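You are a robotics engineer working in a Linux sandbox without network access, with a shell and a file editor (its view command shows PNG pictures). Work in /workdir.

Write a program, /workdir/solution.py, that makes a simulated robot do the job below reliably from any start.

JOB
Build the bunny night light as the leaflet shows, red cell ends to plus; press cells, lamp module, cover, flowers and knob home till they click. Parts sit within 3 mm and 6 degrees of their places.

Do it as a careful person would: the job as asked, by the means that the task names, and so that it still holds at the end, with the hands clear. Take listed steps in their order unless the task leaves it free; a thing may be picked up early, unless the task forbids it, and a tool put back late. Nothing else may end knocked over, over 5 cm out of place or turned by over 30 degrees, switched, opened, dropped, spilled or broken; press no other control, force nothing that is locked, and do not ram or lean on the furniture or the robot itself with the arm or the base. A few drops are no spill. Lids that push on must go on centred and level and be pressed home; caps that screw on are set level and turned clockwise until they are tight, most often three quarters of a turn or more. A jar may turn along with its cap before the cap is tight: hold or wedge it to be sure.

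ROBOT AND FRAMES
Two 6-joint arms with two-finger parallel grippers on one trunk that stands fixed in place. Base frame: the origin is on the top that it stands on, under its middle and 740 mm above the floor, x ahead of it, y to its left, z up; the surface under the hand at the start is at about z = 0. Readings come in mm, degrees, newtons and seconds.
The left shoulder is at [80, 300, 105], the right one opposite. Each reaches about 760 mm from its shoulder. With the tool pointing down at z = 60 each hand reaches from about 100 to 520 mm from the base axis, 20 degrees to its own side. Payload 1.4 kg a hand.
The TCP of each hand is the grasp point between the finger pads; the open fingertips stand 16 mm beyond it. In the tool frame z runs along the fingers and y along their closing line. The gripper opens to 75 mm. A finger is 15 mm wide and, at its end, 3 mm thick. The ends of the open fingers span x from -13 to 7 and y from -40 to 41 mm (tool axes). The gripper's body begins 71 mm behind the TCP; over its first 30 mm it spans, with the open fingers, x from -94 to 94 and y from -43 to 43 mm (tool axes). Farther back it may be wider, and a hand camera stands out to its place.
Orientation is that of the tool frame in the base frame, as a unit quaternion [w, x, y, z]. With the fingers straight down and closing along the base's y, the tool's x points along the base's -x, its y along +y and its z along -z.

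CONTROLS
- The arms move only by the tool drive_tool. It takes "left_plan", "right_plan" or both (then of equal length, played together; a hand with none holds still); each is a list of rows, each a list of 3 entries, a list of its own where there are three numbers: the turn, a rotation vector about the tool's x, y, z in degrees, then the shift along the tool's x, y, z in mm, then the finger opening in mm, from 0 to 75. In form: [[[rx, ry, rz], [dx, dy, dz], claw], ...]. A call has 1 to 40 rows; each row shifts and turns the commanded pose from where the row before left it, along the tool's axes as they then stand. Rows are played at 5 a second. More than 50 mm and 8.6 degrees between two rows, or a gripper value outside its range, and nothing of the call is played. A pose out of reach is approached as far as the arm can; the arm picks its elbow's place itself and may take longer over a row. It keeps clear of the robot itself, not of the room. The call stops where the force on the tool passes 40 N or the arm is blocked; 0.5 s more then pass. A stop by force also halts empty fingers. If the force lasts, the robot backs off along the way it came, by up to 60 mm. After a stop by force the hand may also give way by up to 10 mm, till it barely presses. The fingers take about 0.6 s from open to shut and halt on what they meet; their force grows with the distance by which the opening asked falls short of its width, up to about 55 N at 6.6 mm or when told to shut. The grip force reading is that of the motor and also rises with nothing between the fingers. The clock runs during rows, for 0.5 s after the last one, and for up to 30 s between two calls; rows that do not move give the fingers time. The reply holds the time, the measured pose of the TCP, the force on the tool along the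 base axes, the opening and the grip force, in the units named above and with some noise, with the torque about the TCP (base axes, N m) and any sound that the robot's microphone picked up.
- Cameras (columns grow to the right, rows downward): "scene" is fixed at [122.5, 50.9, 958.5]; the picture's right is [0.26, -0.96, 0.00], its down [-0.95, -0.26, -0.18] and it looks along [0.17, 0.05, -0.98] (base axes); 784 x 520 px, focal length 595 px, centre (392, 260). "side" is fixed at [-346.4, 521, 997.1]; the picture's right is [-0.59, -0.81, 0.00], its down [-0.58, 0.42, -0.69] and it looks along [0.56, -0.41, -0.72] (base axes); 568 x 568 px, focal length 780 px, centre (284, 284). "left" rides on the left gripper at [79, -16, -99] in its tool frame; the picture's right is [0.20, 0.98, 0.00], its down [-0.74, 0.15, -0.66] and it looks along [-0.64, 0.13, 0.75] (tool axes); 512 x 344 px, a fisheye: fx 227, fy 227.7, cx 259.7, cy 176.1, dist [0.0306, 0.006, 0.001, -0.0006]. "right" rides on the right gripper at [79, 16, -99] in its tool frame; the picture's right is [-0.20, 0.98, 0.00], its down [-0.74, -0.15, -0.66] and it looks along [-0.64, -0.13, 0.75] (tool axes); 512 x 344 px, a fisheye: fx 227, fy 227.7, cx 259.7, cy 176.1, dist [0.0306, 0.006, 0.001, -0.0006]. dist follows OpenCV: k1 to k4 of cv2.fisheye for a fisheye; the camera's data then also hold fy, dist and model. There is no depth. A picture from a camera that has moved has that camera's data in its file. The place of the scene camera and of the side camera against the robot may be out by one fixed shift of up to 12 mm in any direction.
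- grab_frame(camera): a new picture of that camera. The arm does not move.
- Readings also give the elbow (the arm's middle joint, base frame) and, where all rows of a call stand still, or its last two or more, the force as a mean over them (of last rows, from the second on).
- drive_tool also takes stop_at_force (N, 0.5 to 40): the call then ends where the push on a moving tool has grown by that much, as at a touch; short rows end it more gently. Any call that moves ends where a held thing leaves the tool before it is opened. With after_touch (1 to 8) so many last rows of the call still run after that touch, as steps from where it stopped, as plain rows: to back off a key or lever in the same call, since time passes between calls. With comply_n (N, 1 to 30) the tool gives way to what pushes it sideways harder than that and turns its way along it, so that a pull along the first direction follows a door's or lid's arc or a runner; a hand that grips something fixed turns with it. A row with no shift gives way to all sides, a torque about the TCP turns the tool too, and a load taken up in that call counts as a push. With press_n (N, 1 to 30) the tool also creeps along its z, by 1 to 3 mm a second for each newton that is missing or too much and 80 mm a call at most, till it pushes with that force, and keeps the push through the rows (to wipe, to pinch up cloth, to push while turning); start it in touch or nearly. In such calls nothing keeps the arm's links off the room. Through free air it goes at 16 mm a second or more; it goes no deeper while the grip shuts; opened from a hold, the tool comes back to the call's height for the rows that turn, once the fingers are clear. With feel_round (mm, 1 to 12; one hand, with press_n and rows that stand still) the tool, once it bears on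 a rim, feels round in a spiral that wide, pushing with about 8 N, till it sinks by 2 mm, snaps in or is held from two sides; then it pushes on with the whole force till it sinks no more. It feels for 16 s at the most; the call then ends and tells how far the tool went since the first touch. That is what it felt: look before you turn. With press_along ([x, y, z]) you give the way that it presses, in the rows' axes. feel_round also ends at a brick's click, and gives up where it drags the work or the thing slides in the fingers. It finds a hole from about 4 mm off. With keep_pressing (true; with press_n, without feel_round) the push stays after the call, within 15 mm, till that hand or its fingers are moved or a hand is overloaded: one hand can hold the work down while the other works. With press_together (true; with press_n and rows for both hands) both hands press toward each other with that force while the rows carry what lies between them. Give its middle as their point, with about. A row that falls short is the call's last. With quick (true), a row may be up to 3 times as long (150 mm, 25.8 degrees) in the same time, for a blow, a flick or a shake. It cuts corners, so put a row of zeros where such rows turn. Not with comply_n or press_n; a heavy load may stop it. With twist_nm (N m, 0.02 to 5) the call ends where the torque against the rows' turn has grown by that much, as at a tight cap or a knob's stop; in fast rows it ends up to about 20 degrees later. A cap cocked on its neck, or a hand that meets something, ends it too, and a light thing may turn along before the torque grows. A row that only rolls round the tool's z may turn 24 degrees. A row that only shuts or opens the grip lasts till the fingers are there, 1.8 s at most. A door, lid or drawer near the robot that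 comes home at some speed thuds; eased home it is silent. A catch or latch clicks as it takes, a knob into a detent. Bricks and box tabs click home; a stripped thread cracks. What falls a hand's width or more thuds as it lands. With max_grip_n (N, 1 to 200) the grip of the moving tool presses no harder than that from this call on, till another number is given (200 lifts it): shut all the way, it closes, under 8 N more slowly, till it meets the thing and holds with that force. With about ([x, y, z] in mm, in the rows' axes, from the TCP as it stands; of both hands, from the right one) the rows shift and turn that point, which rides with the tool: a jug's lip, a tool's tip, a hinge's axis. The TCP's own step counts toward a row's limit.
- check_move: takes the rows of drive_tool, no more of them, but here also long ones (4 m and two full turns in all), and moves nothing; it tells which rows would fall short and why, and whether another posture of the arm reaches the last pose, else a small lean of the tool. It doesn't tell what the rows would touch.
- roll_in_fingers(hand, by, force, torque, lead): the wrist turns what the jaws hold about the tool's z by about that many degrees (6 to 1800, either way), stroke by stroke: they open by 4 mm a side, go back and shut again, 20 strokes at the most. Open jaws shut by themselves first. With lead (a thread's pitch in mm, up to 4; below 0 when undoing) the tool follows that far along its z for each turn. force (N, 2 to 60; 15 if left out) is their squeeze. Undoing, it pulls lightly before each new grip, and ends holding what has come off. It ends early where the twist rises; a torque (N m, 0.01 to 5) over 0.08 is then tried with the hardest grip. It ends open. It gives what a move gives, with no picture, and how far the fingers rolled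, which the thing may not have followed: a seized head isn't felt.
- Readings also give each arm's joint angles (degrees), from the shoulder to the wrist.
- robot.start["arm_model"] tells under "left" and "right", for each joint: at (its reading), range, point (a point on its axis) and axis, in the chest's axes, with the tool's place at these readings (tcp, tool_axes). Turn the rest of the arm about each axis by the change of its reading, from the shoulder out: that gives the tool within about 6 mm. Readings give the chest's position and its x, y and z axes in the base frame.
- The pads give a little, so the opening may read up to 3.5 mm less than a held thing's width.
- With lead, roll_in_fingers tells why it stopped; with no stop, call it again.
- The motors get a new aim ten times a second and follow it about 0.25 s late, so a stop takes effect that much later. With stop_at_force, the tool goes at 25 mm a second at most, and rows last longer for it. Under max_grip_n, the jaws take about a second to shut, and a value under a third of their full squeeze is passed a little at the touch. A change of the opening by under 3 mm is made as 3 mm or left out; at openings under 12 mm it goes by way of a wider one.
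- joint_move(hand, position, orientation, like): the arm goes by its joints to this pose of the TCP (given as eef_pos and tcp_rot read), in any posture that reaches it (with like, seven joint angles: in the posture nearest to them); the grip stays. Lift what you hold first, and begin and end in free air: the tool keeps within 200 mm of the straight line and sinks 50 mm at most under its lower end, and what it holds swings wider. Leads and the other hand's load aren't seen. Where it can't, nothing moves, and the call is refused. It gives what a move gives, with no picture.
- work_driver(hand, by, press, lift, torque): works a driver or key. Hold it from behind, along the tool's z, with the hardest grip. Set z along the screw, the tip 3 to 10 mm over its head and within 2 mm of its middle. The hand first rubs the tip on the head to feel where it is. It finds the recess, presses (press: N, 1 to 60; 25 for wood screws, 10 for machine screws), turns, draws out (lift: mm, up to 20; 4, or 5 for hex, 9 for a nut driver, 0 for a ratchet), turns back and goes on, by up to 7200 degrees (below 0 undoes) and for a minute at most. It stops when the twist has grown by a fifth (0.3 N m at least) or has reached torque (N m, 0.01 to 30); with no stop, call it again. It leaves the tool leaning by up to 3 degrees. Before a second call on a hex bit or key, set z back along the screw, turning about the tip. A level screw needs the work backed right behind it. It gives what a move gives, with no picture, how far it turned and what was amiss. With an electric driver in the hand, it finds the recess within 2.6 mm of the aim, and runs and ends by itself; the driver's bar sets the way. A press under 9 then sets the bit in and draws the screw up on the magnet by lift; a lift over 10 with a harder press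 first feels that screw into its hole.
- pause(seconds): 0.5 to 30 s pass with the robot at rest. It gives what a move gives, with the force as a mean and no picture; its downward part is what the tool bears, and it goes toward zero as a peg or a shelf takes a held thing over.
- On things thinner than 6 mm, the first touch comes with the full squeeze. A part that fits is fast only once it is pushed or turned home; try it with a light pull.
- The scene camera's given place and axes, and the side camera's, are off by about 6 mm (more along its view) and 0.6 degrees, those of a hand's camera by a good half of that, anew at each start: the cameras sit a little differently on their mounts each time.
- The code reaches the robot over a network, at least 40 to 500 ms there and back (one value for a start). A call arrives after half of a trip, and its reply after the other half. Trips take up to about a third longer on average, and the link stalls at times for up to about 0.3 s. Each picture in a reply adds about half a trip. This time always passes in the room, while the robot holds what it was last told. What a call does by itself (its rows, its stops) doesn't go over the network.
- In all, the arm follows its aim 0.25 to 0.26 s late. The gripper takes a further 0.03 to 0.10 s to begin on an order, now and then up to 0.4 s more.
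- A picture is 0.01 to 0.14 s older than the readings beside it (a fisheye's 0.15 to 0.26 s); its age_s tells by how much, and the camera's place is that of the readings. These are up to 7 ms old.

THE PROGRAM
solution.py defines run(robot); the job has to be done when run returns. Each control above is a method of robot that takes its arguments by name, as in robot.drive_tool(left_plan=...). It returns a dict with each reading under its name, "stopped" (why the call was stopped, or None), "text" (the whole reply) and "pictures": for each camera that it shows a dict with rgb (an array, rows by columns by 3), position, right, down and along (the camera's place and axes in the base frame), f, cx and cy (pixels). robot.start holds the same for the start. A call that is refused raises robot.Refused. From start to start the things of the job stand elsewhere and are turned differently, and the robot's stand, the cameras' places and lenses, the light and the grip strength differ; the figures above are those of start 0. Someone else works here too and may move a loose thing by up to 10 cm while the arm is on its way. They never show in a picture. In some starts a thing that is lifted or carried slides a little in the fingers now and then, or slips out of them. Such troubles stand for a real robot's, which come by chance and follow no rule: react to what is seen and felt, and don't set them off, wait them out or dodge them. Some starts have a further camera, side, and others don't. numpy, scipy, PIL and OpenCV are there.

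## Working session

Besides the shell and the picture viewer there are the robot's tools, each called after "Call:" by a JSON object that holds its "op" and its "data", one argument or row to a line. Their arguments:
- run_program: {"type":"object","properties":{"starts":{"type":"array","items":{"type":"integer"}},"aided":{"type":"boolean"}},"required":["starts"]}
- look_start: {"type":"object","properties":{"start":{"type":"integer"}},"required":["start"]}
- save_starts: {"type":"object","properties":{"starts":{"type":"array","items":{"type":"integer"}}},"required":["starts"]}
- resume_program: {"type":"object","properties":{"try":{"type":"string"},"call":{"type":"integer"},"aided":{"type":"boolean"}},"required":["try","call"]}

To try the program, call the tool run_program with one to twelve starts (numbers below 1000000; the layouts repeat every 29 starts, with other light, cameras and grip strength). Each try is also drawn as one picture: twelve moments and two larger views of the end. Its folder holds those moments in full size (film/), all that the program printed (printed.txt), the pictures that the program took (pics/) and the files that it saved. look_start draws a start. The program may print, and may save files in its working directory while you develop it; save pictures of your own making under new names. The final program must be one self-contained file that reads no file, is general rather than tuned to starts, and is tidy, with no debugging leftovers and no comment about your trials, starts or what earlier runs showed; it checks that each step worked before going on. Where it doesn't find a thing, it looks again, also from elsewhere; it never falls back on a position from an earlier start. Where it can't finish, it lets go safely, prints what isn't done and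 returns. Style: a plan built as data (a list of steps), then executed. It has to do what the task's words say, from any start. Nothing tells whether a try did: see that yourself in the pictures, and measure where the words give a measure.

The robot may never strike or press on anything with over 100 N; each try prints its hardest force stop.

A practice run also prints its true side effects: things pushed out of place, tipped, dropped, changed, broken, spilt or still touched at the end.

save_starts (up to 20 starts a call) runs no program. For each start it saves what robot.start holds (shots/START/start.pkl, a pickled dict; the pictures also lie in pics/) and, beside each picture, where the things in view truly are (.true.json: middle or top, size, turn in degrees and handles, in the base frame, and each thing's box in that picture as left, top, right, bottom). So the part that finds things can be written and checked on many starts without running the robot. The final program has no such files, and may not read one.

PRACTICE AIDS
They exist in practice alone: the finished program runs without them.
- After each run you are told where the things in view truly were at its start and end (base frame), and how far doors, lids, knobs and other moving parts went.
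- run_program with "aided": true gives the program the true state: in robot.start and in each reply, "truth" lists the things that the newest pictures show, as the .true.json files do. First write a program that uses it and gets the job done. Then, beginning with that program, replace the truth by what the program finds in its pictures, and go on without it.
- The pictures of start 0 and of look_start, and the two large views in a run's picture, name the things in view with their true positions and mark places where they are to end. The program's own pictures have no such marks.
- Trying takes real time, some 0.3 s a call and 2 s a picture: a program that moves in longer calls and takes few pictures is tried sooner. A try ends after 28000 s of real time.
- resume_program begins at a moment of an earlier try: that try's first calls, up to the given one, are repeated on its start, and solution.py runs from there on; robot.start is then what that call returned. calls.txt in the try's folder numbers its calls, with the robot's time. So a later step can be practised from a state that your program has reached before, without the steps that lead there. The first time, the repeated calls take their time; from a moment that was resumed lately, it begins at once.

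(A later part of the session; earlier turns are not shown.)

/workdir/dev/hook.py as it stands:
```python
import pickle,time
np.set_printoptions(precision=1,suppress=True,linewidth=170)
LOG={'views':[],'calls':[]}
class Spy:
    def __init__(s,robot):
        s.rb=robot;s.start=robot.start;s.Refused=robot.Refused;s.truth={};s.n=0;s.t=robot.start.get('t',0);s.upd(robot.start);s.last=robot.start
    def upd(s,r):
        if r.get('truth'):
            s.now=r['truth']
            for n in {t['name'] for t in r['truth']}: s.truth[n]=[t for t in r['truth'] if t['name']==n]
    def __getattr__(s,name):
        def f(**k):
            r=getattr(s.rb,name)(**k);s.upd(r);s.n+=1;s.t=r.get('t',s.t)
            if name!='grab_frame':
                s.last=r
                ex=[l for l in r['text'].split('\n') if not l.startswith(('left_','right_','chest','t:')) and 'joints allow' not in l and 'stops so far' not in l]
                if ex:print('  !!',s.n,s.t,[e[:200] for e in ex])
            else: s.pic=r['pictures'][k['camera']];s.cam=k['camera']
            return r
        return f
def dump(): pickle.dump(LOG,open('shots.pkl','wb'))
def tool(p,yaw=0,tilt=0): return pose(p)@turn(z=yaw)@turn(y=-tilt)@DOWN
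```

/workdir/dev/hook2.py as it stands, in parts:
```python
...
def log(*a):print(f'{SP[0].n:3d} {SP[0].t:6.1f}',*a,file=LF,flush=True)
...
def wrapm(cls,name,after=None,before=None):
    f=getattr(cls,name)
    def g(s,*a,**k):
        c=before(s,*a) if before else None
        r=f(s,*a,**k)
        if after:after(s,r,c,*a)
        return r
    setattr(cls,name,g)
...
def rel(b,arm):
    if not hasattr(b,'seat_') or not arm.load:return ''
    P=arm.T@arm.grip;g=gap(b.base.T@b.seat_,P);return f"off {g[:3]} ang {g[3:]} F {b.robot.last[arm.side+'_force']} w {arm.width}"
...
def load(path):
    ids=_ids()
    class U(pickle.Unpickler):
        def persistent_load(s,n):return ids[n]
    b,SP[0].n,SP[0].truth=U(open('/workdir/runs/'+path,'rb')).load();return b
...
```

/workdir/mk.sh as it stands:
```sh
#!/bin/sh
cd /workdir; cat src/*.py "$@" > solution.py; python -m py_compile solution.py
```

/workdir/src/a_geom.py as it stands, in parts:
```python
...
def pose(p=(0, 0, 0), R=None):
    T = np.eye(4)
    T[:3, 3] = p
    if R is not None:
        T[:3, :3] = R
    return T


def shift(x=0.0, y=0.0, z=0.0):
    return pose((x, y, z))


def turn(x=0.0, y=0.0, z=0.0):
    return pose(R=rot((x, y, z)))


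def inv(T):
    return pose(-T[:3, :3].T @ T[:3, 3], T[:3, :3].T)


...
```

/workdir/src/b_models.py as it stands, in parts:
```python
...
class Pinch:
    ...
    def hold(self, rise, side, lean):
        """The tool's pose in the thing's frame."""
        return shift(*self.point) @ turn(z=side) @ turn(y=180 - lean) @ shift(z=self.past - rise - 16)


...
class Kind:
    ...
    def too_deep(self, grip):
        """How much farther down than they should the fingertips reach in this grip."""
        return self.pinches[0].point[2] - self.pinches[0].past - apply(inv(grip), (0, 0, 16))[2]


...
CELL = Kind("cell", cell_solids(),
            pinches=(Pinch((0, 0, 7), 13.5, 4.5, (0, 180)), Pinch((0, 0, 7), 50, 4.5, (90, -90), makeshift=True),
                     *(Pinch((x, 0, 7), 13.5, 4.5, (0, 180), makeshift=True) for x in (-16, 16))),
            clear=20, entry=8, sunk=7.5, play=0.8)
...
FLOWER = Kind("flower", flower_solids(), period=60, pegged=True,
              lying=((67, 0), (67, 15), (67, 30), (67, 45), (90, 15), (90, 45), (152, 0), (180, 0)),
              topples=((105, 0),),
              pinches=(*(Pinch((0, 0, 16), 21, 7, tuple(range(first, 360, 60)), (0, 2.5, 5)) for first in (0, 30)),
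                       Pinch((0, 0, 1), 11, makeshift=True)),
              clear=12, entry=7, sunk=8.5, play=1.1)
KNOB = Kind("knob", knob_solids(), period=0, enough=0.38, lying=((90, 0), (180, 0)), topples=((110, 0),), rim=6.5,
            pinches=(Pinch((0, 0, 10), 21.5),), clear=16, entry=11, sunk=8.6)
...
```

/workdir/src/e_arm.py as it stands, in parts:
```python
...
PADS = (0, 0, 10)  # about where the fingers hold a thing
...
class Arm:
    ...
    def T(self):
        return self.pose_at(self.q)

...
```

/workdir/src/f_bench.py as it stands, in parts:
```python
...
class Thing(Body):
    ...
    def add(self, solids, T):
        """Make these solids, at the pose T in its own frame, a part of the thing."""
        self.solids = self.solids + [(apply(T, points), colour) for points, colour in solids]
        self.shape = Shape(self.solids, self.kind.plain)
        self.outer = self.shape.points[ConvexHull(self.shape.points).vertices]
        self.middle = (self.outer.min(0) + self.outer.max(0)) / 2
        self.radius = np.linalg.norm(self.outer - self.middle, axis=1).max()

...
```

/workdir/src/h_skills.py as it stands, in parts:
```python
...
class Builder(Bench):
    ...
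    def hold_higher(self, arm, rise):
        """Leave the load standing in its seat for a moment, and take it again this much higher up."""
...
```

Call:
{"op": "run_program", "data": {
  "starts": [222,77777],
  "aided": true
}}

```text
start 222: the program ran to its end; ended at 135 s after 58 calls; force stops 0; side effects: none; picture: runs/043_start222/film.png
truly, at the start (base frame, mm): night light base middle [279.0, 92.0, 29.0], turned -80.0 degrees; yellow diffuser middle [360.0, -148.0, 27.0], turned -82.0 degrees; hollow bunny shade middle [370.0, 266.0, 47.0], turned 105.0 degrees; battery cell middle [269.0, -58.0, 16.0], turned -83.0 degrees; battery cell middle [314.0, -53.0, 16.0], turned -83.0 degrees; lamp module middle [295.0, -150.0, 25.0], turned -83.0 degrees; green lamp cover middle [352.0, 401.0, 32.0], turned -94.0 degrees; wooden dimmer knob middle [369.0, -81.0, 18.0], turned -83.0 degrees; pink flower peg middle [420.0, -35.0, 16.0], turned -83.0 degrees; pink flower peg middle [427.0, -90.0, 16.0], turned -83.0 degrees; pink flower peg middle [433.0, -145.0, 16.0], turned -83.0 degrees; night light cover board middle [313.0, 330.0, 5.0], turned -85.0 degrees; night light fittings board middle [350.0, -104.0, 6.0], turned -83.0 degrees; night light leaflet middle [585.0, 141.0, 133.0], turned -91.0 degrees
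truly, at the end (base frame, mm): night light base middle [279.0, 92.0, 29.0], turned -80.0 degrees; yellow diffuser middle [360.0, -148.0, 27.0], turned -82.0 degrees; hollow bunny shade middle [370.0, 266.0, 47.0], turned 105.0 degrees; battery cell middle [269.0, -58.0, 16.0], turned -83.0 degrees; battery cell middle [314.0, -53.0, 16.0], turned -83.0 degrees; lamp module middle [295.0, -150.0, 25.0], turned -83.0 degrees; green lamp cover middle [352.0, 401.0, 32.0], turned -94.0 degrees; wooden dimmer knob middle [369.0, -81.0, 18.0], turned -83.0 degrees; pink flower peg middle [420.0, -35.0, 16.0], turned -83.0 degrees; pink flower peg middle [427.0, -90.0, 16.0], turned -83.0 degrees; pink flower peg middle [433.0, -145.0, 16.0], turned -83.0 degrees; night light cover board middle [313.0, 330.0, 5.0], turned -85.0 degrees
[5] first cell: neither arm can bring the cell to its place
[9] first cell: neither arm can bring the cell to its place
[13] first cell: neither arm can bring the cell to its place
[17] first cell: neither arm can bring the cell to its place
[21] first cell: neither arm can bring the cell to its place
[25] first cell: neither arm can bring the cell to its place
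[29] first cell: neither arm can bring the cell to its place
[33] first cell: neither arm can bring the cell to its place
[37] first cell: neither arm can bring the cell to its place
[41] first cell: neither arm can bring the cell to its place
[45] first cell: neither arm can bring the cell to its place
[49] first cell: neither arm can bring the cell to its place
[53] first cell: neither arm can bring the cell to its place
[57] first cell: neither arm can bring the cell to its place
[58] Not done: first cell, second cell, lamp module, cover, first flower, second flower, third flower

start 77777: the program ran to its end; ended at 131 s after 58 calls; force stops 0; side effects: none; picture: runs/043_start77777/film.png
truly, at the start (base frame, mm): night light base middle [281.0, 95.0, 29.0], turned -84.0 degrees; yellow diffuser middle [352.0, -152.0, 27.0], turned -84.0 degrees; hollow bunny shade middle [184.0, 237.0, 45.0], turned 77.0 degrees; battery cell middle [265.0, -58.0, 16.0], turned -86.0 degrees; battery cell middle [310.0, -55.0, 16.0], turned -86.0 degrees; lamp module middle [287.0, -151.0, 25.0], turned -86.0 degrees; green lamp cover middle [331.0, 338.0, 32.0], turned 60.0 degrees; wooden dimmer knob middle [365.0, -86.0, 18.0], turned -86.0 degrees; pink flower peg middle [418.0, -43.0, 16.0], turned -86.0 degrees; pink flower peg middle [421.0, -97.0, 16.0], turned -86.0 degrees; pink flower peg middle [425.0, -152.0, 16.0], turned -86.0 degrees; night light cover board middle [300.0, 308.0, 5.0], turned -72.0 degrees; night light fittings board middle [344.0, -108.0, 6.0], turned -86.0 degrees; night light leaflet middle [599.0, 49.0, 133.0], turned -78.0 degrees
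truly, at the end (base frame, mm): night light base middle [281.0, 95.0, 29.0], turned -84.0 degrees; yellow diffuser middle [352.0, -152.0, 27.0], turned -84.0 degrees; hollow bunny shade middle [184.0, 237.0, 45.0], turned 77.0 degrees; battery cell middle [265.0, -58.0, 16.0], turned -86.0 degrees; battery cell middle [310.0, -55.0, 16.0], turned -86.0 degrees; lamp module middle [287.0, -151.0, 25.0], turned -86.0 degrees; green lamp cover middle [331.0, 338.0, 32.0], turned 60.0 degrees; wooden dimmer knob middle [365.0, -86.0, 18.0], turned -86.0 degrees; pink flower peg middle [418.0, -43.0, 16.0], turned -86.0 degrees; pink flower peg middle [421.0, -97.0, 16.0], turned -86.0 degrees; pink flower peg middle [425.0, -152.0, 16.0], turned -86.0 degrees; night light cover board middle [300.0, 308.0, 5.0], turned -72.0 degrees
[5] first cell: neither arm can bring the cell to its place
[9] first cell: neither arm can bring the cell to its place
[13] first cell: neither arm can bring the cell to its place
[17] first cell: neither arm can bring the cell to its place
[21] first cell: neither arm can bring the cell to its place
[25] first cell: neither arm can bring the cell to its place
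[29] first cell: neither arm can bring the cell to its place
[33] first cell: neither arm can bring the cell to its place
[37] first cell: neither arm can bring the cell to its place
[41] first cell: neither arm can bring the cell to its place
[45] first cell: neither arm can bring the cell to its place
[49] first cell: neither arm can bring the cell to its place
[53] first cell: neither arm can bring the cell to its place
[57] first cell: neither arm can bring the cell to its place
[58] Not done: first cell, second cell, lamp module, cover, first flower, second flower, third flower
```

```bash
cd /workdir && cat > dev/e14.py <<'E'
PLAN=PLAN[:7]
_pk=Builder.pick
def _pick(b,part,way):
    if part.kind is CELL:way.hold=way.hold@shift(z=3.5)
    r=_pk(b,part,way)
    if r and part.kind is FLOWER:
        s=np.random.default_rng().choice([-1,1],2)
        way.arm.grip=pose(PADS)@turn(y=12*s[0])@turn(z=14*s[1])@pose(-np.array(PADS))@way.arm.grip;log('CORRUPT',s)
    return r
Builder.pick=_pick
wrapm(Builder,'hold_higher',lambda b,r,c,arm,rise:log('  HIGHER',rise,arm.load.kind.too_deep(arm.grip),rel(b,arm)))
E
./mk.sh dev/hook.py dev/hook2.py dev/e14.py
```

```text
(no output)
```

Call:
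{"op": "run_program", "data": {
  "starts": [222,77777],
  "aided": true
}}

```text
start 222: the program ran to its end; ended at 454 s after 183 calls; force stops 0; side effects: none; picture: runs/044_start222/film.png
truly, at the start (base frame, mm): night light base middle [279.0, 92.0, 29.0], turned -80.0 degrees; yellow diffuser middle [360.0, -148.0, 27.0], turned -82.0 degrees; hollow bunny shade middle [370.0, 266.0, 47.0], turned 105.0 degrees; battery cell middle [269.0, -58.0, 16.0], turned -83.0 degrees; battery cell middle [314.0, -53.0, 16.0], turned -83.0 degrees; lamp module middle [295.0, -150.0, 25.0], turned -83.0 degrees; green lamp cover middle [352.0, 401.0, 32.0], turned -94.0 degrees; wooden dimmer knob middle [369.0, -81.0, 18.0], turned -83.0 degrees; pink flower peg middle [420.0, -35.0, 16.0], turned -83.0 degrees; pink flower peg middle [427.0, -90.0, 16.0], turned -83.0 degrees; pink flower peg middle [433.0, -145.0, 16.0], turned -83.0 degrees; night light cover board middle [313.0, 330.0, 5.0], turned -85.0 degrees; night light fittings board middle [350.0, -104.0, 6.0], turned -83.0 degrees; night light leaflet middle [585.0, 141.0, 133.0], turned -91.0 degrees
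truly, at the end (base frame, mm): night light base middle [279.0, 92.0, 29.0], turned -80.0 degrees; yellow diffuser middle [359.0, -149.0, 27.0], turned -82.0 degrees; hollow bunny shade middle [370.0, 266.0, 47.0], turned 105.0 degrees; battery cell middle [309.0, 97.0, 25.0], turned -81.0 degrees; battery cell middle [248.0, 87.0, 25.0], turned -80.0 degrees; lamp module middle [279.0, 92.0, 39.0], turned -80.0 degrees; green lamp cover middle [279.0, 92.0, 37.0], turned -80.0 degrees; wooden dimmer knob middle [369.0, -82.0, 18.0], turned -83.0 degrees; pink flower peg middle [239.0, 71.0, 53.0], turned -83.0 degrees; pink flower peg middle [233.0, 103.0, 53.0], turned -22.0 degrees; pink flower peg middle [235.0, 137.0, 53.0], turned 102.0 degrees; night light cover board middle [313.0, 330.0, 5.0], turned -85.0 degrees
[113] first flower: the flower has turned in the fingers
[143] second flower: the flower has turned in the fingers
[169] third flower: the flower has turned in the fingers
[183] The night light is built.

start 77777: the program ran to its end; ended at 427 s after 172 calls; force stops 0; side effects: none; picture: runs/044_start77777/film.png
truly, at the start (base frame, mm): night light base middle [281.0, 95.0, 29.0], turned -84.0 degrees; yellow diffuser middle [352.0, -152.0, 27.0], turned -84.0 degrees; hollow bunny shade middle [184.0, 237.0, 45.0], turned 77.0 degrees; battery cell middle [265.0, -58.0, 16.0], turned -86.0 degrees; battery cell middle [310.0, -55.0, 16.0], turned -86.0 degrees; lamp module middle [287.0, -151.0, 25.0], turned -86.0 degrees; green lamp cover middle [331.0, 338.0, 32.0], turned 60.0 degrees; wooden dimmer knob middle [365.0, -86.0, 18.0], turned -86.0 degrees; pink flower peg middle [418.0, -43.0, 16.0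], turned -86.0 degrees; pink flower peg middle [421.0, -97.0, 16.0], turned -86.0 degrees; pink flower peg middle [425.0, -152.0, 16.0], turned -86.0 degrees; night light cover board middle [300.0, 308.0, 5.0], turned -72.0 degrees; night light fittings board middle [344.0, -108.0, 6.0], turned -86.0 degrees; night light leaflet middle [599.0, 49.0, 133.0], turned -78.0 degrees
truly, at the end (base frame, mm): night light base middle [281.0, 94.0, 29.0], turned -84.0 degrees; yellow diffuser middle [352.0, -152.0, 27.0], turned -84.0 degrees; hollow bunny shade middle [184.0, 237.0, 45.0], turned 77.0 degrees; battery cell middle [312.0, 97.0, 25.0], turned -84.0 degrees; battery cell middle [250.0, 91.0, 25.0], turned -84.0 degrees; lamp module middle [281.0, 94.0, 39.0], turned 96.0 degrees; green lamp cover middle [281.0, 94.0, 37.0], turned -84.0 degrees; wooden dimmer knob middle [365.0, -86.0, 18.0], turned -86.0 degrees; pink flower peg middle [240.0, 142.0, 53.0], turned -23.0 degrees; pink flower peg middle [240.0, 76.0, 53.0], turned -84.0 degrees; pink flower peg middle [237.0, 108.0, 53.0], turned -86.0 degrees; night light cover board middle [300.0, 308.0, 5.0], turned -72.0 degrees
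[112] first flower: the flower has turned in the fingers
[134] second flower: the flower has turned in the fingers
[172] The night light is built.
```

```bash
cd /workdir && grep -hE "picked|press|HIGHER|GRIP|CORRUPT" runs/044_start222/log.txt | cut -c1-200; echo; sed -n '/first flower/,$p' runs/044_start77777/log.txt | tail -24 | cut -c1-200; grep -hE "picked|press|HIGHER" runs/044_start77777/log.txt | head -6| cut -c1-200
```

```text
 16   48.4   picked w 12.9 grip err [ 1.8 -0.1  2.8  0.7  0.6  0. ]
 25   70.9   press True off [-0.5  1.1 -0.7] ang [0.2 0.4 0.1] F [1.0, -1.2, 14.5] w 12.9
 38   93.4   picked w 12.9 grip err [-0.7  0.   3.2 -0.   0.  -0.1]
 46  113.3   press True off [-2.  -1.7 -1.3] ang [-0.3  0.3 -0.1] F [-1.4, 1.2, 12.1] w 12.9
 58  141.9   picked w 15.1 grip err [-0.9  0.   0.5 -0.1 -0.1  0.3]
 73  179.2   press True off [ 0.1 -1.8 -4.3] ang [-0.9  0.2  0.1] F [0.2, 0.0, 20.2] w 15.0
 85  210.8   picked w 38.3 grip err [ 1.1  0.   0.6 -0.  -0.2 -0.1]
 88  220.6   look#23 l j [-0.3 -0.5 -0.5] fitt98 mat86 base88 | held 0.93/354 ERR [0.2 1.4 0.4] y-1 t0/0 GRIP [-0.1  0.2  5.2  0.  -0.3  0.3]
 98  245.9   press True off [-0.5 -1.3 -2.7] ang [-0.3  0.2 -0.1] F [-1.5, 0.0, 26.5] w 38.3
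109  275.8   picked w 21.1 grip err [-1.3 -0.   0.7  0.   0.3  0.3]
109  275.8 CORRUPT [1 1]
113  288.4   look#28 r j [-1.7  0.4 -1.3] fitt98 mat92 base79 bunn75 | held 0.86/79 ERR [0.  0.6 0.5] y2 t11/11 GRIP [ -3.3  -0.6   0.3   1.2 -11.9 -10.2]
132  331.5   press True off [-1.9 -1.8 -1.5] ang [-0.6 -0.1  0.1] F [-0.2, -0.6, 11.5] w 21.0
141  352.7   picked w 21.0 grip err [ 0.6  0.   1.  -0.   0.2  0.3]
141  352.7 CORRUPT [-1 -1]
143  360.0   look#35 r j [-1.7  0.6 -1.8] fitt100 mat94 base82 bunn88 | held 0.84/61 ERR [0.9 0.2 1.6] y-1 t7/12 GRIP [ 2.1  0.1 -0.2 -2.1  7.2 13.4]
157  391.9   press True off [-2.8  0.3 -1.4] ang [ 0.3  0.6 -0. ] F [1.2, 0.3, 12.7] w 21.0
167  412.2   picked w 21.0 grip err [-0.   0.  -0.  -0.1  0.2 -0.1]
167  412.2 CORRUPT [ 1 -1]
169  417.8   look#41 r j [-0.8 -1.1 -1. ] mat91 base69 bunn80 | held 0.59/73 ERR [-0.7 -1.1  1.1] y-4 t9/12 GRIP [-2.6  1.   0.6 -1.6 -8.6 11.3]
178  439.2   press True off [-2.2 -1.1 -0.7] ang [-0.2  0.3  0.1] F [0.6, -0.2, 12.2] w 21.0

141  347.6   look#37 r j [-0.2 -0.2 -0.3] fitt96 mat96 base78 bunn93 | held 0.89/71 ERR [ 0.4 -0.2  0.9] y-2 t0/3
144  356.2   rest -1.5 off [ 0.9 -0.   5.5] ang [-0.3 -0.3  0.4] F [0.3, 1.1, 2.6] w 20.4
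145  359.6 >>   !! 145 359.6 ['heard: snap']
145  359.6   press True off [ 1.6 -1.5 -1.6] ang [-0.5 -0.3  0.2] F [-0.5, -0.3, 13.4] w 20.4
146  362.9   rest 0.8 off [0.3 0.3 0.8] ang [ 0.  -0.2  0.1] F [1.2, 1.5, 4.6] w 20.4
146  362.9   let go off [0.3 0.3 0.8] ang [ 0.  -0.2  0.1] F [1.2, 1.5, 4.6] w 20.4
148  365.3 DONE flower [237.1 108.4  53. ] y36 t0 TRUE [237 108  53] y-86 t3 | base [282.  94.  29.] y-84 t0 TRUE [281  94  29] y-84 t0
148  365.3 PICK right effort 8 tool [ 0. -0. -1.] flower [423.  -98.4  16. ] y34 t0 TRUE [422 -98  16] y-86 t0
150  373.1   look#38 r j [-0.2 -0.   1.1] fitt100 base71 flow84 diff92 knob98 
152  376.4   look#39 r j [0.1 0.4 0.4] fitt99 base88 flow73 diff92 knob93 
154  379.0   picked w 20.9 grip err [ 0.5  0.1  1.5 -0.2 -0.   0.2]
154  379.0 CORRUPT [-1 -1]
154  379.0 INSERT base [282.1  94.   29. ] y-84 t0 TRUE [281  94  29] y-84 t0
156  385.6   look#40 r j [ 0.2 -0.2 -0.2] fitt75 mat92 base71 bunn68 | held 0.53/66 ERR [ 2.2 -0.1  2.4] y-15 t12/2 GRIP [-0.9 -0.  -1.2 -0.  -0.7  0.1]
160  394.0   look#41 r j [-0.3  0.3 -0.2] fitt87 base64 | held 0.56/66 ERR [ 0.6 -0.5  0.9] y-0 t4/4 GRIP [ 2.8 -0.3  1.2 -1.5  7.8 14.1]
163  399.9   look#42 r j [ 0.5 -0.2 -0.4] fitt76 mat100 base72 | held 0.57/75 ERR [1.  0.1 1.4] y-0 t2/3
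166  408.3   rest -1.4 off [1.2 1.3 5.5] ang [ 1.5 -0.6  0.1] F [-0.5, -0.9, 2.1] w 20.7
167  411.7 >>   !! 167 411.7 ['heard: snap']
167  411.7   press True off [-0.5  2.2 -1.3] ang [ 0.9 -0.2  0.3] F [-1.2, -1.8, 12.2] w 20.7
168  414.7   rest 0.5 off [0.4 1.5 0.5] ang [ 0.9 -0.4  0.3] F [0.2, 1.9, 5.8] w 20.7
168  414.7   let go off [0.4 1.5 0.5] ang [ 0.9 -0.4  0.3] F [0.2, 1.9, 5.8] w 20.7
170  417.0 DONE flower [240.6  75.6  53. ] y36 t0 TRUE [240  76  53] y-84 t4 | base [282.1  94.   29. ] y-84 t0 TRUE [281  94  29] y-84 t0
172  426.6 >> The night light is built.
172  426.6 cpu 41.273576039
 16   46.6   picked w 12.7 grip err [ 0.3 -0.   3.6  0.5  0.7 -0.1]
 24   65.9   press True off [-0.9 -1.6 -2.2] ang [ 0.   0.6 -0.1] F [-0.6, 0.0, 11.4] w 12.7
 37   87.7   picked w 12.7 grip err [ 0.3 -0.   3.2  0.3  0.3 -0. ]
 45  107.1   press True off [-1.  -1.2 -1.6] ang [-0.9  0.3  0.2] F [-0.9, -1.5, 11.3] w 12.7
 57  135.2   picked w 14.4 grip err [-0.3  0.   0.1 -0.1  0.2 -0. ]
 71  173.3   press True off [-4.1 -1.1 -4.2] ang [-0.5  0.8  0.1] F [-0.8, 0.5, 20.5] w 14.3
```

```bash
cd /workdir && cat > dev/e14.py <<'E'
PLAN=PLAN[:8]
_pr=Builder.press;DID=set()
def _press(b,arm,T,height):
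    if id(arm.load) not in DID and arm.load.kind in (CELL,FLOWER,KNOB):
        DID.add(id(arm.load));g=arm.grip;b.hold_higher(arm,-4 if arm.load.kind is CELL else -8);T=T@g@inv(arm.grip)
    return _pr(b,arm,T,height)
Builder.press=_press
wrapm(Builder,'hold_higher',lambda b,r,c,arm,rise:log('  HIGHER',rise,arm.load.kind.too_deep(arm.grip),rel(b,arm)))
E
./mk.sh dev/hook.py dev/hook2.py dev/e14.py
```

```text
(no output)
```

Call:
{"op": "run_program", "data": {
  "starts": [222,231],
  "aided": true
}}

```text
start 222: the program ran to its end; ended at 1317 s after 392 calls; force stops 0; side effects: none; picture: runs/045_start222/film.png
truly, at the start (base frame, mm): night light base middle [279.0, 92.0, 29.0], turned -80.0 degrees; yellow diffuser middle [360.0, -148.0, 27.0], turned -82.0 degrees; hollow bunny shade middle [370.0, 266.0, 47.0], turned 105.0 degrees; battery cell middle [269.0, -58.0, 16.0], turned -83.0 degrees; battery cell middle [314.0, -53.0, 16.0], turned -83.0 degrees; lamp module middle [295.0, -150.0, 25.0], turned -83.0 degrees; green lamp cover middle [352.0, 401.0, 32.0], turned -94.0 degrees; wooden dimmer knob middle [369.0, -81.0, 18.0], turned -83.0 degrees; pink flower peg middle [420.0, -35.0, 16.0], turned -83.0 degrees; pink flower peg middle [427.0, -90.0, 16.0], turned -83.0 degrees; pink flower peg middle [433.0, -145.0, 16.0], turned -83.0 degrees; night light cover board middle [313.0, 330.0, 5.0], turned -85.0 degrees; night light fittings board middle [350.0, -104.0, 6.0], turned -83.0 degrees; night light leaflet middle [585.0, 141.0, 133.0], turned -91.0 degrees
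truly, at the end (base frame, mm): night light base middle [262.0, 84.0, 29.0], turned -78.0 degrees; yellow diffuser middle [361.0, -148.0, 27.0], turned -82.0 degrees; hollow bunny shade middle [370.0, 266.0, 47.0], turned 105.0 degrees; battery cell middle [292.0, 91.0, 26.0], turned -78.0 degrees; battery cell middle [232.0, 78.0, 25.0], turned -78.0 degrees; lamp module middle [262.0, 84.0, 39.0], turned 101.0 degrees; green lamp cover middle [262.0, 84.0, 37.0], turned -78.0 degrees; wooden dimmer knob middle [371.0, -82.0, 18.0], turned -84.0 degrees; pink flower peg middle [422.0, -36.0, 16.0], turned -84.0 degrees; pink flower peg middle [428.0, -90.0, 16.0], turned -84.0 degrees; pink flower peg middle [83.0, 182.0, 13.0], turned 132.0 degrees; night light cover board middle [313.0, 330.0, 5.0], turned -85.0 degrees
[105] first cell: the cell would not go home
[230] second cell: the cell would not go home
[333] first flower: the flower slipped out of the fingers
[339] first flower: neither arm can bring the flower to its place
[346] first flower: the left arm fell short (out of reach)
[351] first flower: neither arm can bring the flower to its place
[355] first flower: neither arm can bring the flower to its place
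[359] first flower: neither arm can bring the flower to its place
[363] first flower: neither arm can bring the flower to its place
[366] first flower: the left arm fell short (stopped in row 33 (left hand): the arm was blocked (arm near the robot's body); the commanded pose is now the measured one)
[370] first flower: the left arm fell short (out of reach)
[375] first flower: neither arm can bring the flower to its place
[378] first flower: the left arm fell short (out of reach)
[383] first flower: neither arm can bring the flower to its place
[387] first flower: neither arm can bring the flower to its place
[391] first flower: neither arm can bring the flower to its place
[392] Not done: first flower, second flower, third flower, knob

start 231: the program ran to its end; ended at 960 s after 384 calls; force stops 0; side effects: none; picture: runs/045_start231/film.png
truly, at the start (base frame, mm): night light base middle [281.0, 95.0, 29.0], turned -84.0 degrees; yellow diffuser middle [352.0, -152.0, 27.0], turned -84.0 degrees; hollow bunny shade middle [184.0, 237.0, 45.0], turned 77.0 degrees; battery cell middle [265.0, -58.0, 16.0], turned -86.0 degrees; battery cell middle [310.0, -55.0, 16.0], turned -86.0 degrees; lamp module middle [287.0, -151.0, 25.0], turned -86.0 degrees; green lamp cover middle [331.0, 338.0, 32.0], turned 60.0 degrees; wooden dimmer knob middle [365.0, -86.0, 18.0], turned -86.0 degrees; pink flower peg middle [418.0, -43.0, 16.0], turned -86.0 degrees; pink flower peg middle [421.0, -97.0, 16.0], turned -86.0 degrees; pink flower peg middle [425.0, -152.0, 16.0], turned -86.0 degrees; night light cover board middle [300.0, 308.0, 5.0], turned -72.0 degrees; night light fittings board middle [344.0, -108.0, 6.0], turned -86.0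 degrees; night light leaflet middle [599.0, 49.0, 133.0], turned -78.0 degrees
truly, at the end (base frame, mm): night light base middle [285.0, 93.0, 29.0], turned -82.0 degrees; yellow diffuser middle [351.0, -152.0, 27.0], turned -84.0 degrees; hollow bunny shade middle [184.0, 237.0, 45.0], turned 77.0 degrees; battery cell middle [316.0, 97.0, 25.0], turned -82.0 degrees; battery cell middle [255.0, 89.0, 26.0], turned -83.0 degrees; lamp module middle [285.0, 93.0, 39.0], turned 98.0 degrees; green lamp cover middle [285.0, 93.0, 37.0], turned -82.0 degrees; wooden dimmer knob middle [258.0, 40.0, 56.0], turned -104.0 degrees; pink flower peg middle [243.0, 140.0, 53.0], turned 168.0 degrees; pink flower peg middle [245.0, 74.0, 53.0], turned -83.0 degrees; pink flower peg middle [240.0, 106.0, 53.0], turned 102.0 degrees; night light cover board middle [300.0, 308.0, 5.0], turned -72.0 degrees
[93] first cell: the cell would not go home
[225] first flower: the flower slipped out of the fingers
[236] first flower: the flower slipped out of the fingers
[295] second flower: the flower slipped out of the fingers
[384] The night light is built.
```

```bash
cd /workdir && sed -n '20,75p' runs/045_start222/log.txt | cut -c1-170; echo ...;  grep -n -B14 "flower slipped" runs/045_start222/log.txt | cut -c1-170
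```

```text
 10   37.2   look#3 l j [1.2 0.6 0.3] fitt99 base91 cell60 cell63 flow80 flow80 knob95 
 12   40.0   picked w 12.9 grip err [-0.2  0.  -0.6 -0.2 -0.1  0.1]
 12   40.0 INSERT base [287.8  91.1  29. ] y-80 t0 TRUE [279  92  29] y-80 t0
 14   45.7   look#4 l j [-1.6 -0.3  3.1] fitt95 base93 | held 0.84/55 ERR [-1.  -0.1  0.4] y0 t1/2
 16   49.1   look#5 l j [0.6 0.8 0.1] fitt89 base91 | held 0.47/55 ERR [-0.9  0.3  0.9] y1 t0/2
 19   54.6   look#6 l j [-0.3 -0.4 -0.2] fitt84 base93 | held 0.48/56 ERR [-0.9 -0.1  0.9] y-0 t0/2
 21   60.7   rest -2.1 off [-0.6  0.5  5.9] ang [ 0.3  0.5 -0.2] F [0.9, -0.2, 1.4] w 12.9
 25   68.2   HIGHER -4 4.8020044000954965 off [-0.9  0.4  5.9] ang [ 0.3  0.5 -0. ] F [-0.3, -0.8, 0.3] w 12.9
 28   74.3   press False off [-3.   0.6  0.1] ang [ 0.1  0.7 -0.2] F [0.1, -0.9, 30.1] w 13.0
 32   82.2   HIGHER 5.8020044000954965 -1.0208970632765766 off [-1.7  0.8  0.1] ang [0.1 0.4 0. ] F [1.1, -0.3, 0.4] w 12.9
 35   88.1   press False off [-3.8  0.1 -4.7] ang [ 0.2  0.8 -0.2] F [-0.5, -0.4, 26.6] w 13.0
 36   91.3   rest -1.9 off [-1.5  0.7 -1.9] ang [0.2 0.3 0. ] F [0.1, -0.1, 1.2] w 12.9
 41  101.1   look#7 l j [-0.6  0.   0.8] fitt94 base92 | held 0.83/52 ERR [-0.4  0.3  0.1] y-1 t2/2 GRIP [-1.1 -0.1 -4.5  0.   2.5 -0.4]
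 43  104.3   look#8 l j [-0.1  0.3  0.3] fitt95 base91 | held 0.44/55 ERR [-0.1  0.5  0.5] y-1 t0/2
 46  112.8   rest -1.9 off [-0.7 -0.2  6.1] ang [ 0.   0.4 -0.1] F [-1.2, 0.0, 1.4] w 12.9
 49  118.7   press False off [-3.1  1.  -1.1] ang [ 0.2  0.8 -0. ] F [-0.5, -1.3, 29.7] w 13.0
 53  126.7   HIGHER 4.488532119376142 -1.8669741755948799 off [-1.7  1.2 -1.1] ang [ 0.2  0.4 -0.1] F [-0.5, -0.3, -0.1] w 12.9
 56  132.6   press False off [-3.2  1.7 -5.1] ang [0.4 0.8 0. ] F [-0.1, -0.1, 26.3] w 13.0
 57  135.8   rest -2.1 off [-2.   0.7 -2.1] ang [ 0.4  0.2 -0.1] F [1.6, -0.6, 1.6] w 13.0
 62  145.6   look#9 l j [-1.7 -0.2  0.6] fitt81 base92 | held 0.43/51 ERR [-3.1  0.5  1. ] y-1 t12/3 GRIP [ -1.9   0.1  -5.4  -0.1 -11.9   0. ]
 64  149.1   look#10 l j [ 0.2 -0.9 -0.5] mat81 base89 | held 0.55/49 ERR [-2.3  1.3  1.1] y-1 t1/9
 66  152.3   look#11 l j [ 0.1 -0.3 -0. ] mat96 base90 | held 0.61/51 ERR [-2.6  1.2  2.1] y-1 t15/10 GRIP [ -2.3   0.   -1.9  -0.1 -14.8   0.4]
 69  161.1   rest 4.1 off [ 1.  -0.  12.1] ang [-0.2  0.1  0.2] F [-1.3, 1.5, 3.1] w 12.9
 72  169.0   rest 0.5 off [ 1.2 -0.6 12.6] ang [ 0.  -0.2  0.1] F [-0.6, 0.6, 2.9] w 12.9
 75  176.9   rest -0.0 off [ 1.4 -0.2 12.6] ang [-0.4 -0.2  0.2] F [0.6, -1.0, 3.2] w 12.9
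 78  184.8   rest -0.1 off [ 1.1 -0.6 12.5] ang [-0.6 -0.4 -0.1] F [1.0, -0.9, 3.4] w 12.9
 80  190.2   rest -0.3 off [ 1.4  0.5 12.1] ang [-0.7 -0.3  0.1] F [0.3, -2.2, 5.2] w 12.9
 85  199.2   look#12 l j [-0.7 -0.6 -1. ] mat63 base90 bunn9 | held 0.70/53 ERR [-2.5  0.8  2.5] y0 t1/22
 89  207.3   look#13 l j [-0.3 -0.5 -0.3] mat70 base92 bunn4 | held 0.61/56 ERR [-2.4  0.4  1.8] y-0 t1/22
 92  215.9   rest 2.8 off [-0.6 -1.1 10.8] ang [-0.6 -0.5 -0.2] F [-0.6, 1.8, 2.1] w 12.9
 95  223.9   rest -0.3 off [-0.4  0.9 10.5] ang [-0.7 -0.4 -0.1] F [0.2, -0.4, 1.7] w 12.9
 98  231.8   rest 0.2 off [-0.1 -0.8 10.8] ang [-0.3 -0.1 -0.1] F [0.5, 1.0, 1.1] w 12.9
101  239.7   rest -0.1 off [-1.2 -1.9 10.7] ang [-0.7 -0.6  0. ] F [-0.3, -1.4, 2.1] w 12.9
104  247.7   rest 0.1 off [-1.5 -0.4 10.7] ang [-0.8 -0.6 -0.1] F [2.2, -2.1, 3.0] w 12.9
105  249.3 >> first cell: the cell would not go home
106  250.8 SET DOWN [407.2  82.5   7.8] 0
110  262.3   look#14 l j [ 0.4 -0.7  3.1] fitt100 mat89 base51 flow92 flow59 flow79 bunn65 | held 0.71/51 ERR [-3.4 -0.4  1.9] y3 t2/22 GRIP [-0.1 -0.3 -0.2 -0.3 -0.4  4.
112  268.3   rest 3.1 off [ 90.1 -13.2  -7.1] ang [  0.2   0.1 -70. ] F [0.0, 0.4, 2.9] w 12.9
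112  268.3   let go off [ 90.1 -13.2  -7.1] ang [  0.2   0.1 -70. ] F [0.0, 0.4, 2.9] w 12.9
114  271.0 PICK left effort 10 tool [-0. -0. -1.] cell [407.2  82.5  14.8] y-150 t0 TRUE [403  83   7] y-146 t11
116  275.2   look#15 l j [-0.6  0.1  1.9] fitt79 mat84 base73 flow81 flow73 flow74 cell48 
116  275.2   find cell [406.2  82.3   7. ] y-145 t0 TRUE [403  83   7] y-146 t11 seen 0.90
118  278.8   look#16 l j [-0.4 -0.1  0.4] fitt83 mat91 base79 flow84 flow67 flow67 cell88 
120  283.2   look#17 l j [ 0.4  0.9 -0.1] fitt74 mat95 base75 flow64 flow66 cell79 
122  285.9   picked w 12.9 grip err [-1.1 -0.   0.6  0.  -0.   0.2]
122  285.9 INSERT base [285.7  89.9  29. ] y-80 t0 TRUE [283  91  29] y-81 t0
124  291.4   look#18 l j [-0.5  1.   0.2] fitt84 base92 | held 0.65/54 ERR [ 0.2  1.  -0.5] y0 t0/11
128  299.4   look#19 l j [-0.2  0.  -0.2] fitt84 base92 | held 0.83/53 ERR [-0.   0.8 -0.1] y-1 t0/10
130  302.6   look#20 l j [-0.5 -0.5  0.1] fitt87 base93 | held 0.62/61 ERR [0.5 0.5 0.2] y-0 t0/10
132  305.7   look#21 l j [ 0.1 -0.  -0.1] fitt85 base92 | held 0.63/57 ERR [-0.   0.6 -0. ] y-1 t0/10
135  314.3   rest -2.7 off [-0.3 -0.5  5.3] ang [-0.1  0.4 -0.1] F [0.0, -1.2, 0.4] w 12.9
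136  316.9 >>   !! 136 316.9 ['heard: snap']
136  316.9   press True off [-0.6 -1.5 -0.9] ang [-0.4  0.2  0. ] F [-0.1, -0.5, 11.4] w 12.9
137  319.6   rest -0.0 off [-0.6 -1.4 -0. ] ang [-0.3 -0.1 -0.1] F [0.2, 0.1, 1.7] w 12.9
137  319.6   let go off [-0.6 -1.4 -0. ] ang [-0.3 -0.1 -0.1] F [0.2, 0.1, 1.7] w 12.9
139  322.0 DONE cell [316.6  95.2  25. ] y-80 t0 TRUE [314  96  26] y-81 t10 | base [286.   89.9  29. ] y-80 t0 TRUE [283  91  29] y-81 t0
...
156-306  705.1   rest -3.2 off [ 0.5 -0.2  3.8] ang [ 0.3 -0.   0.1] F [1.3, 0.2, -2.2] w 38.3
157-308  709.5 >>   !! 308 709.5 ['heard: snap']
158-308  709.5   press True off [ 1.  -0.4 -2. ] ang [ 0.2 -0.1  0. ] F [-0.2, -2.4, 20.2] w 38.3
159-309  712.6   rest -0.4 off [ 0.9 -0.3 -0.4] ang [-0.1  0.   0. ] F [0.5, -0.1, 2.9] w 38.3
160-309  712.6   let go off [ 0.9 -0.3 -0.4] ang [-0.1  0.   0. ] F [0.5, -0.1, 2.9] w 38.3
161-311  715.0 DONE cover [263.6  84.7  37. ] y-78 t0 TRUE [262  84  37] y-78 t0 | base [263.6  84.7  29. ] y-78 t0 TRUE [262  84  29] y-78 t0
162-311  715.0 PICK right effort 18 tool [ 0. -0. -1.] flower [ 436.1 -145.1   16. ] y39 t0 TRUE [ 434 -145   16] y-84 t0
163-315  730.5   look#53 r j [ 0.6 -0.3  1.9] fitt91 flow89 flow93 diff93 knob89 
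164-317  733.8   look#54 r j [-0.   0.5  0.3] fitt92 flow85 flow86 diff96 
165-319  736.4   picked w 21.0 grip err [ 0.8 -0.   0.8  0.   0.1  0.4]
166-319  736.4 INSERT base [263.6  84.7  29. ] y-78 t0 TRUE [262  84  29] y-78 t0
167-322  746.7   look#55 r j [-0.5  1.1 -2.1] mat61 bunn77 base72 | held 0.97/74 ERR [ 0.2 -0.1  1.6] y-2 t1/1
168-326  754.9   look#56 r j [ 0.4 -0.3  0.2] mat73 bunn87 base75 | held 0.96/78 ERR [-0.1  0.2  0.9] y-2 t0/1
169-329  763.7   rest 0.6 off [-0.2 -3.2  7.6] ang [-0.6  0.1  0. ] F [0.2, 0.2, 2.0] w 21.0
170:333  771.2 >> first flower: the flower slipped out of the fingers
```

```bash
cd /workdir && sed -n '170,215p' runs/045_start222/log.txt | cut -c1-250; sed -n '328,334p' runs/045_start222/calls.txt
```

```text
333  771.2 >> first flower: the flower slipped out of the fingers
337  781.6   scene#57 fitt84 mat97 flow86 flow91 diff95 knob85 bunn97 base94
337  781.6   find flower [ 85.1 182.3  15.3] y25 t180 TRUE [ 83 182  13] y132 t180 seen 0.78
339  817.2   look#58 l j [-0.8  0.5  1.2] fitt99 mat88 flow60 flow61 diff90 knob95 bunn55 base70 
339  817.2 >> first flower: neither arm can bring the flower to its place
341  820.5 PICK left effort 58 tool [-0.1  0.5 -0.9] flower [ 85.2 182.3  15.3] y48 t180 TRUE [ 83 182  13] y132 t180
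344  846.9   look#59 l j [ 0.8 -1.5 -2.3] mat81 bunn43 base77 flow77 
344  846.9   find flower [ 84.5 182.8  15.3] y72 t179 TRUE [ 83 182  13] y132 t180 seen 0.84
345  850.1   REPLAN
345  850.1 PICK left effort 56 tool [-0.1  0.6 -0.8] flower [ 84.5 182.8  15.3] y72 t179 TRUE [ 83 182  13] y132 t180
346  883.0 >>   !! 346 883.0 ['left hand out of reach, approached as far as the arm can: row 13 (row 13: joint 4 at its end (1 is at the shoulder); short by 7.0 mm and 1.0 degrees)']
346  883.0 >> first flower: the left arm fell short (out of reach)
348  885.7 >>   !! 348 885.7 ['left hand out of reach, approached as far as the arm can: row 4 (row 4: joint 4 at its end (1 is at the shoulder); short by 4.0 mm and 1.0 degrees)']
351  925.3   look#60 l j [-0.5  0.4  1.8] fitt99 mat85 flow51 flow70 diff95 knob100 bunn63 base76 
351  925.3 >> first flower: neither arm can bring the flower to its place
355  961.4   look#61 l j [-0.   0.4  0.4] fitt99 mat94 flow59 flow66 diff91 knob89 bunn62 base74 
355  961.4 >> first flower: neither arm can bring the flower to its place
359  997.9   look#62 l j [-0.5 -0.3  0.5] fitt99 mat97 flow71 flow61 diff91 knob95 base80 
359  997.9 >> first flower: neither arm can bring the flower to its place
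363 1034.0   look#63 l j [0.1 0.1 0.8] fitt98 mat96 flow58 flow60 diff96 knob100 bunn81 base80 
363 1034.0 >> first flower: neither arm can bring the flower to its place
365 1037.2 PICK left effort 60 tool [-0.1  0.5 -0.9] flower [ 84.2 182.8  15.3] y76 t179 TRUE [ 83 182  13] y132 t180
366 1073.2 >>   !! 366 1073.2 ["stopped in row 33 (left hand): the arm was blocked (arm near the robot's body); the commanded pose is now the measured one"]
366 1073.2 >> first flower: the left arm fell short (stopped in row 33 (left hand): the arm was blocked (arm near the robot's body); the commanded pose is now the measured one)
368 1075.9 PICK left effort 62 tool [ 0.6  0.3 -0.8] flower [ 84.2 182.8  15.3] y76 t179 TRUE [ 83 182  13] y132 t180
370 1119.3 >>   !! 370 1119.3 ["left hand out of reach, approached as far as the arm can: row 23 (row 23: the arm would meet the robot's body; short by 7.0 mm and 4.0 degrees)", 'the left forearm leant on something, up to 7 N']
370 1119.3 >> first flower: the left arm fell short (out of reach)
371 1120.3 >>   !! 371 1120.3 ['the left forearm leant on something, up to 7 N']
372 1121.7 >>   !! 372 1121.7 ['the left forearm leant on something, up to 7 N']
375 1162.6   look#64 l j [-0.6  0.1  1.6] fitt100 mat94 flow68 flow52 diff91 knob95 bunn58 base77 
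375 1162.6 >> first flower: neither arm can bring the flower to its place
377 1165.7 PICK left effort 66 tool [ 0.6  0.3 -0.8] flower [ 84.2 182.8  15.3] y77 t179 TRUE [ 83 182  13] y132 t180
378 1196.9 >>   !! 378 1196.9 ['left hand out of reach, approached as far as the arm can: row 25 (row 25: joint 4 at its end (1 is at the shoulder); short by 6.0 mm and 6.0 degrees)']
378 1196.9 >> first flower: the left arm fell short (out of reach)
383 1239.4   look#65 l j [-0.3  0.5  1.1] fitt98 mat97 flow59 flow64 diff83 knob100 base74 
383 1239.4 >> first flower: neither arm can bring the flower to its place
387 1275.8   look#66 l j [-0.3 -0.2  0.8] fitt99 mat96 flow63 flow64 diff86 knob95 bunn65 base79 
387 1275.8 >> first flower: neither arm can bring the flower to its place
391 1312.0   look#67 l j [-0.5 -0.2  0.2] fitt99 mat96 flow53 flow52 diff86 knob100 bunn75 base76 
391 1312.0 >> first flower: neither arm can bring the flower to its place
392 1316.8 >> Not done: first flower, second flower, third flower, knob
392 1316.8 cpu 828.144602551
328 760.6 s drive_tool
329 763.7 s drive_tool
330 764.9 s drive_tool
331 767.5 s drive_tool
332 770.0 s drive_tool
333 771.2 s drive_tool
334 772.5 s drive_tool
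```

```bash
cd /workdir && grep -n -B5 -A1 "flower slipped" runs/045_start231/log.txt | cut -c1-190
```

```text
119-214  482.9   picked w 20.9 grip err [-0.6 -0.1  1.3  0.3 -0.2 -0.2]
120-214  482.9 INSERT base [285.8  95.9  28.8] y-83 t0 TRUE [286  94  29] y-83 t0
121-216  489.8   look#38 l j [-0.3  1.   0.3] fitt100 mat100 base90 flow82 flow82 diff96 knob100 bunn80 | held 0.82/82 ERR [0.4 0.2 0.4] y0 t0/3
122-219  495.3   look#39 l j [ 0.1  0.3 -0.1] fitt99 mat100 base90 flow81 flow82 diff100 knob100 bunn84 | held 0.86/76 ERR [-0.4 -0.1  0.1] y-1 t0/3
123-222  503.1   rest -1.7 off [-2.2  0.4  5.3] ang [ 0.1  0.6 -0.2] F [-0.3, 0.0, -0.4] w 20.9
124:225  507.9 >> first flower: the flower slipped out of the fingers
125-229  518.6   scene#40 fitt99 mat89 base94 flow95 flow90 diff96 knob68 bunn97
--
129-231  556.9   find flower [285.8 148.3  59.7] y87 t179 TRUE [284 146  59] y-46 t180 seen 0.68
130-233  564.2   look#42 l j [-0.3  0.1 -0.3] fitt100 mat100 base69 flow65 flow84 diff86 bunn90 flow67 
131-235  566.9   picked w 9.1 grip err [-1.1  0.   0.8 -0.5 -0.4 -1. ]
132-235  566.9 SET DOWN [401.7 348.4  23.9] 105
133-236  573.4 >>   !! 236 573.4 ['stopped in row 30 (left hand): the held thing left the tool; the commanded pose is now the measured one']
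134:236  573.4 >> first flower: the flower slipped out of the fingers
135-240  581.6   scene#43 fitt99 mat90 base94 flow91 flow90 diff92 knob73 bunn96
--
160-283  699.5   picked w 20.9 grip err [-0.8 -0.   1.1  0.1  0.2  0.2]
161-283  699.5 INSERT base [287.   95.   28.9] y-83 t0 TRUE [286  94  29] y-83 t0
162-285  707.5   look#53 r j [ 1.  -0.4 -0.7] fitt100 mat100 base72 | held 0.93/71 ERR [0.2 0.5 0.6] y2 t1/1
163-288  713.0   look#54 r j [-0.1  0.4 -0.3] mat100 base71 | held 0.90/71 ERR [-0.1 -0.1  0.4] y2 t0/0
164-291  721.7   rest -0.4 off [-0.5 -3.3  6.6] ang [-0.5  0.1 -0.1] F [-0.1, -0.4, 1.8] w 20.9
165:295  728.9 >> second flower: the flower slipped out of the fingers
166-299  738.8   scene#55 fitt99 mat91 base93 flow92 diff90 knob84 bunn93
```

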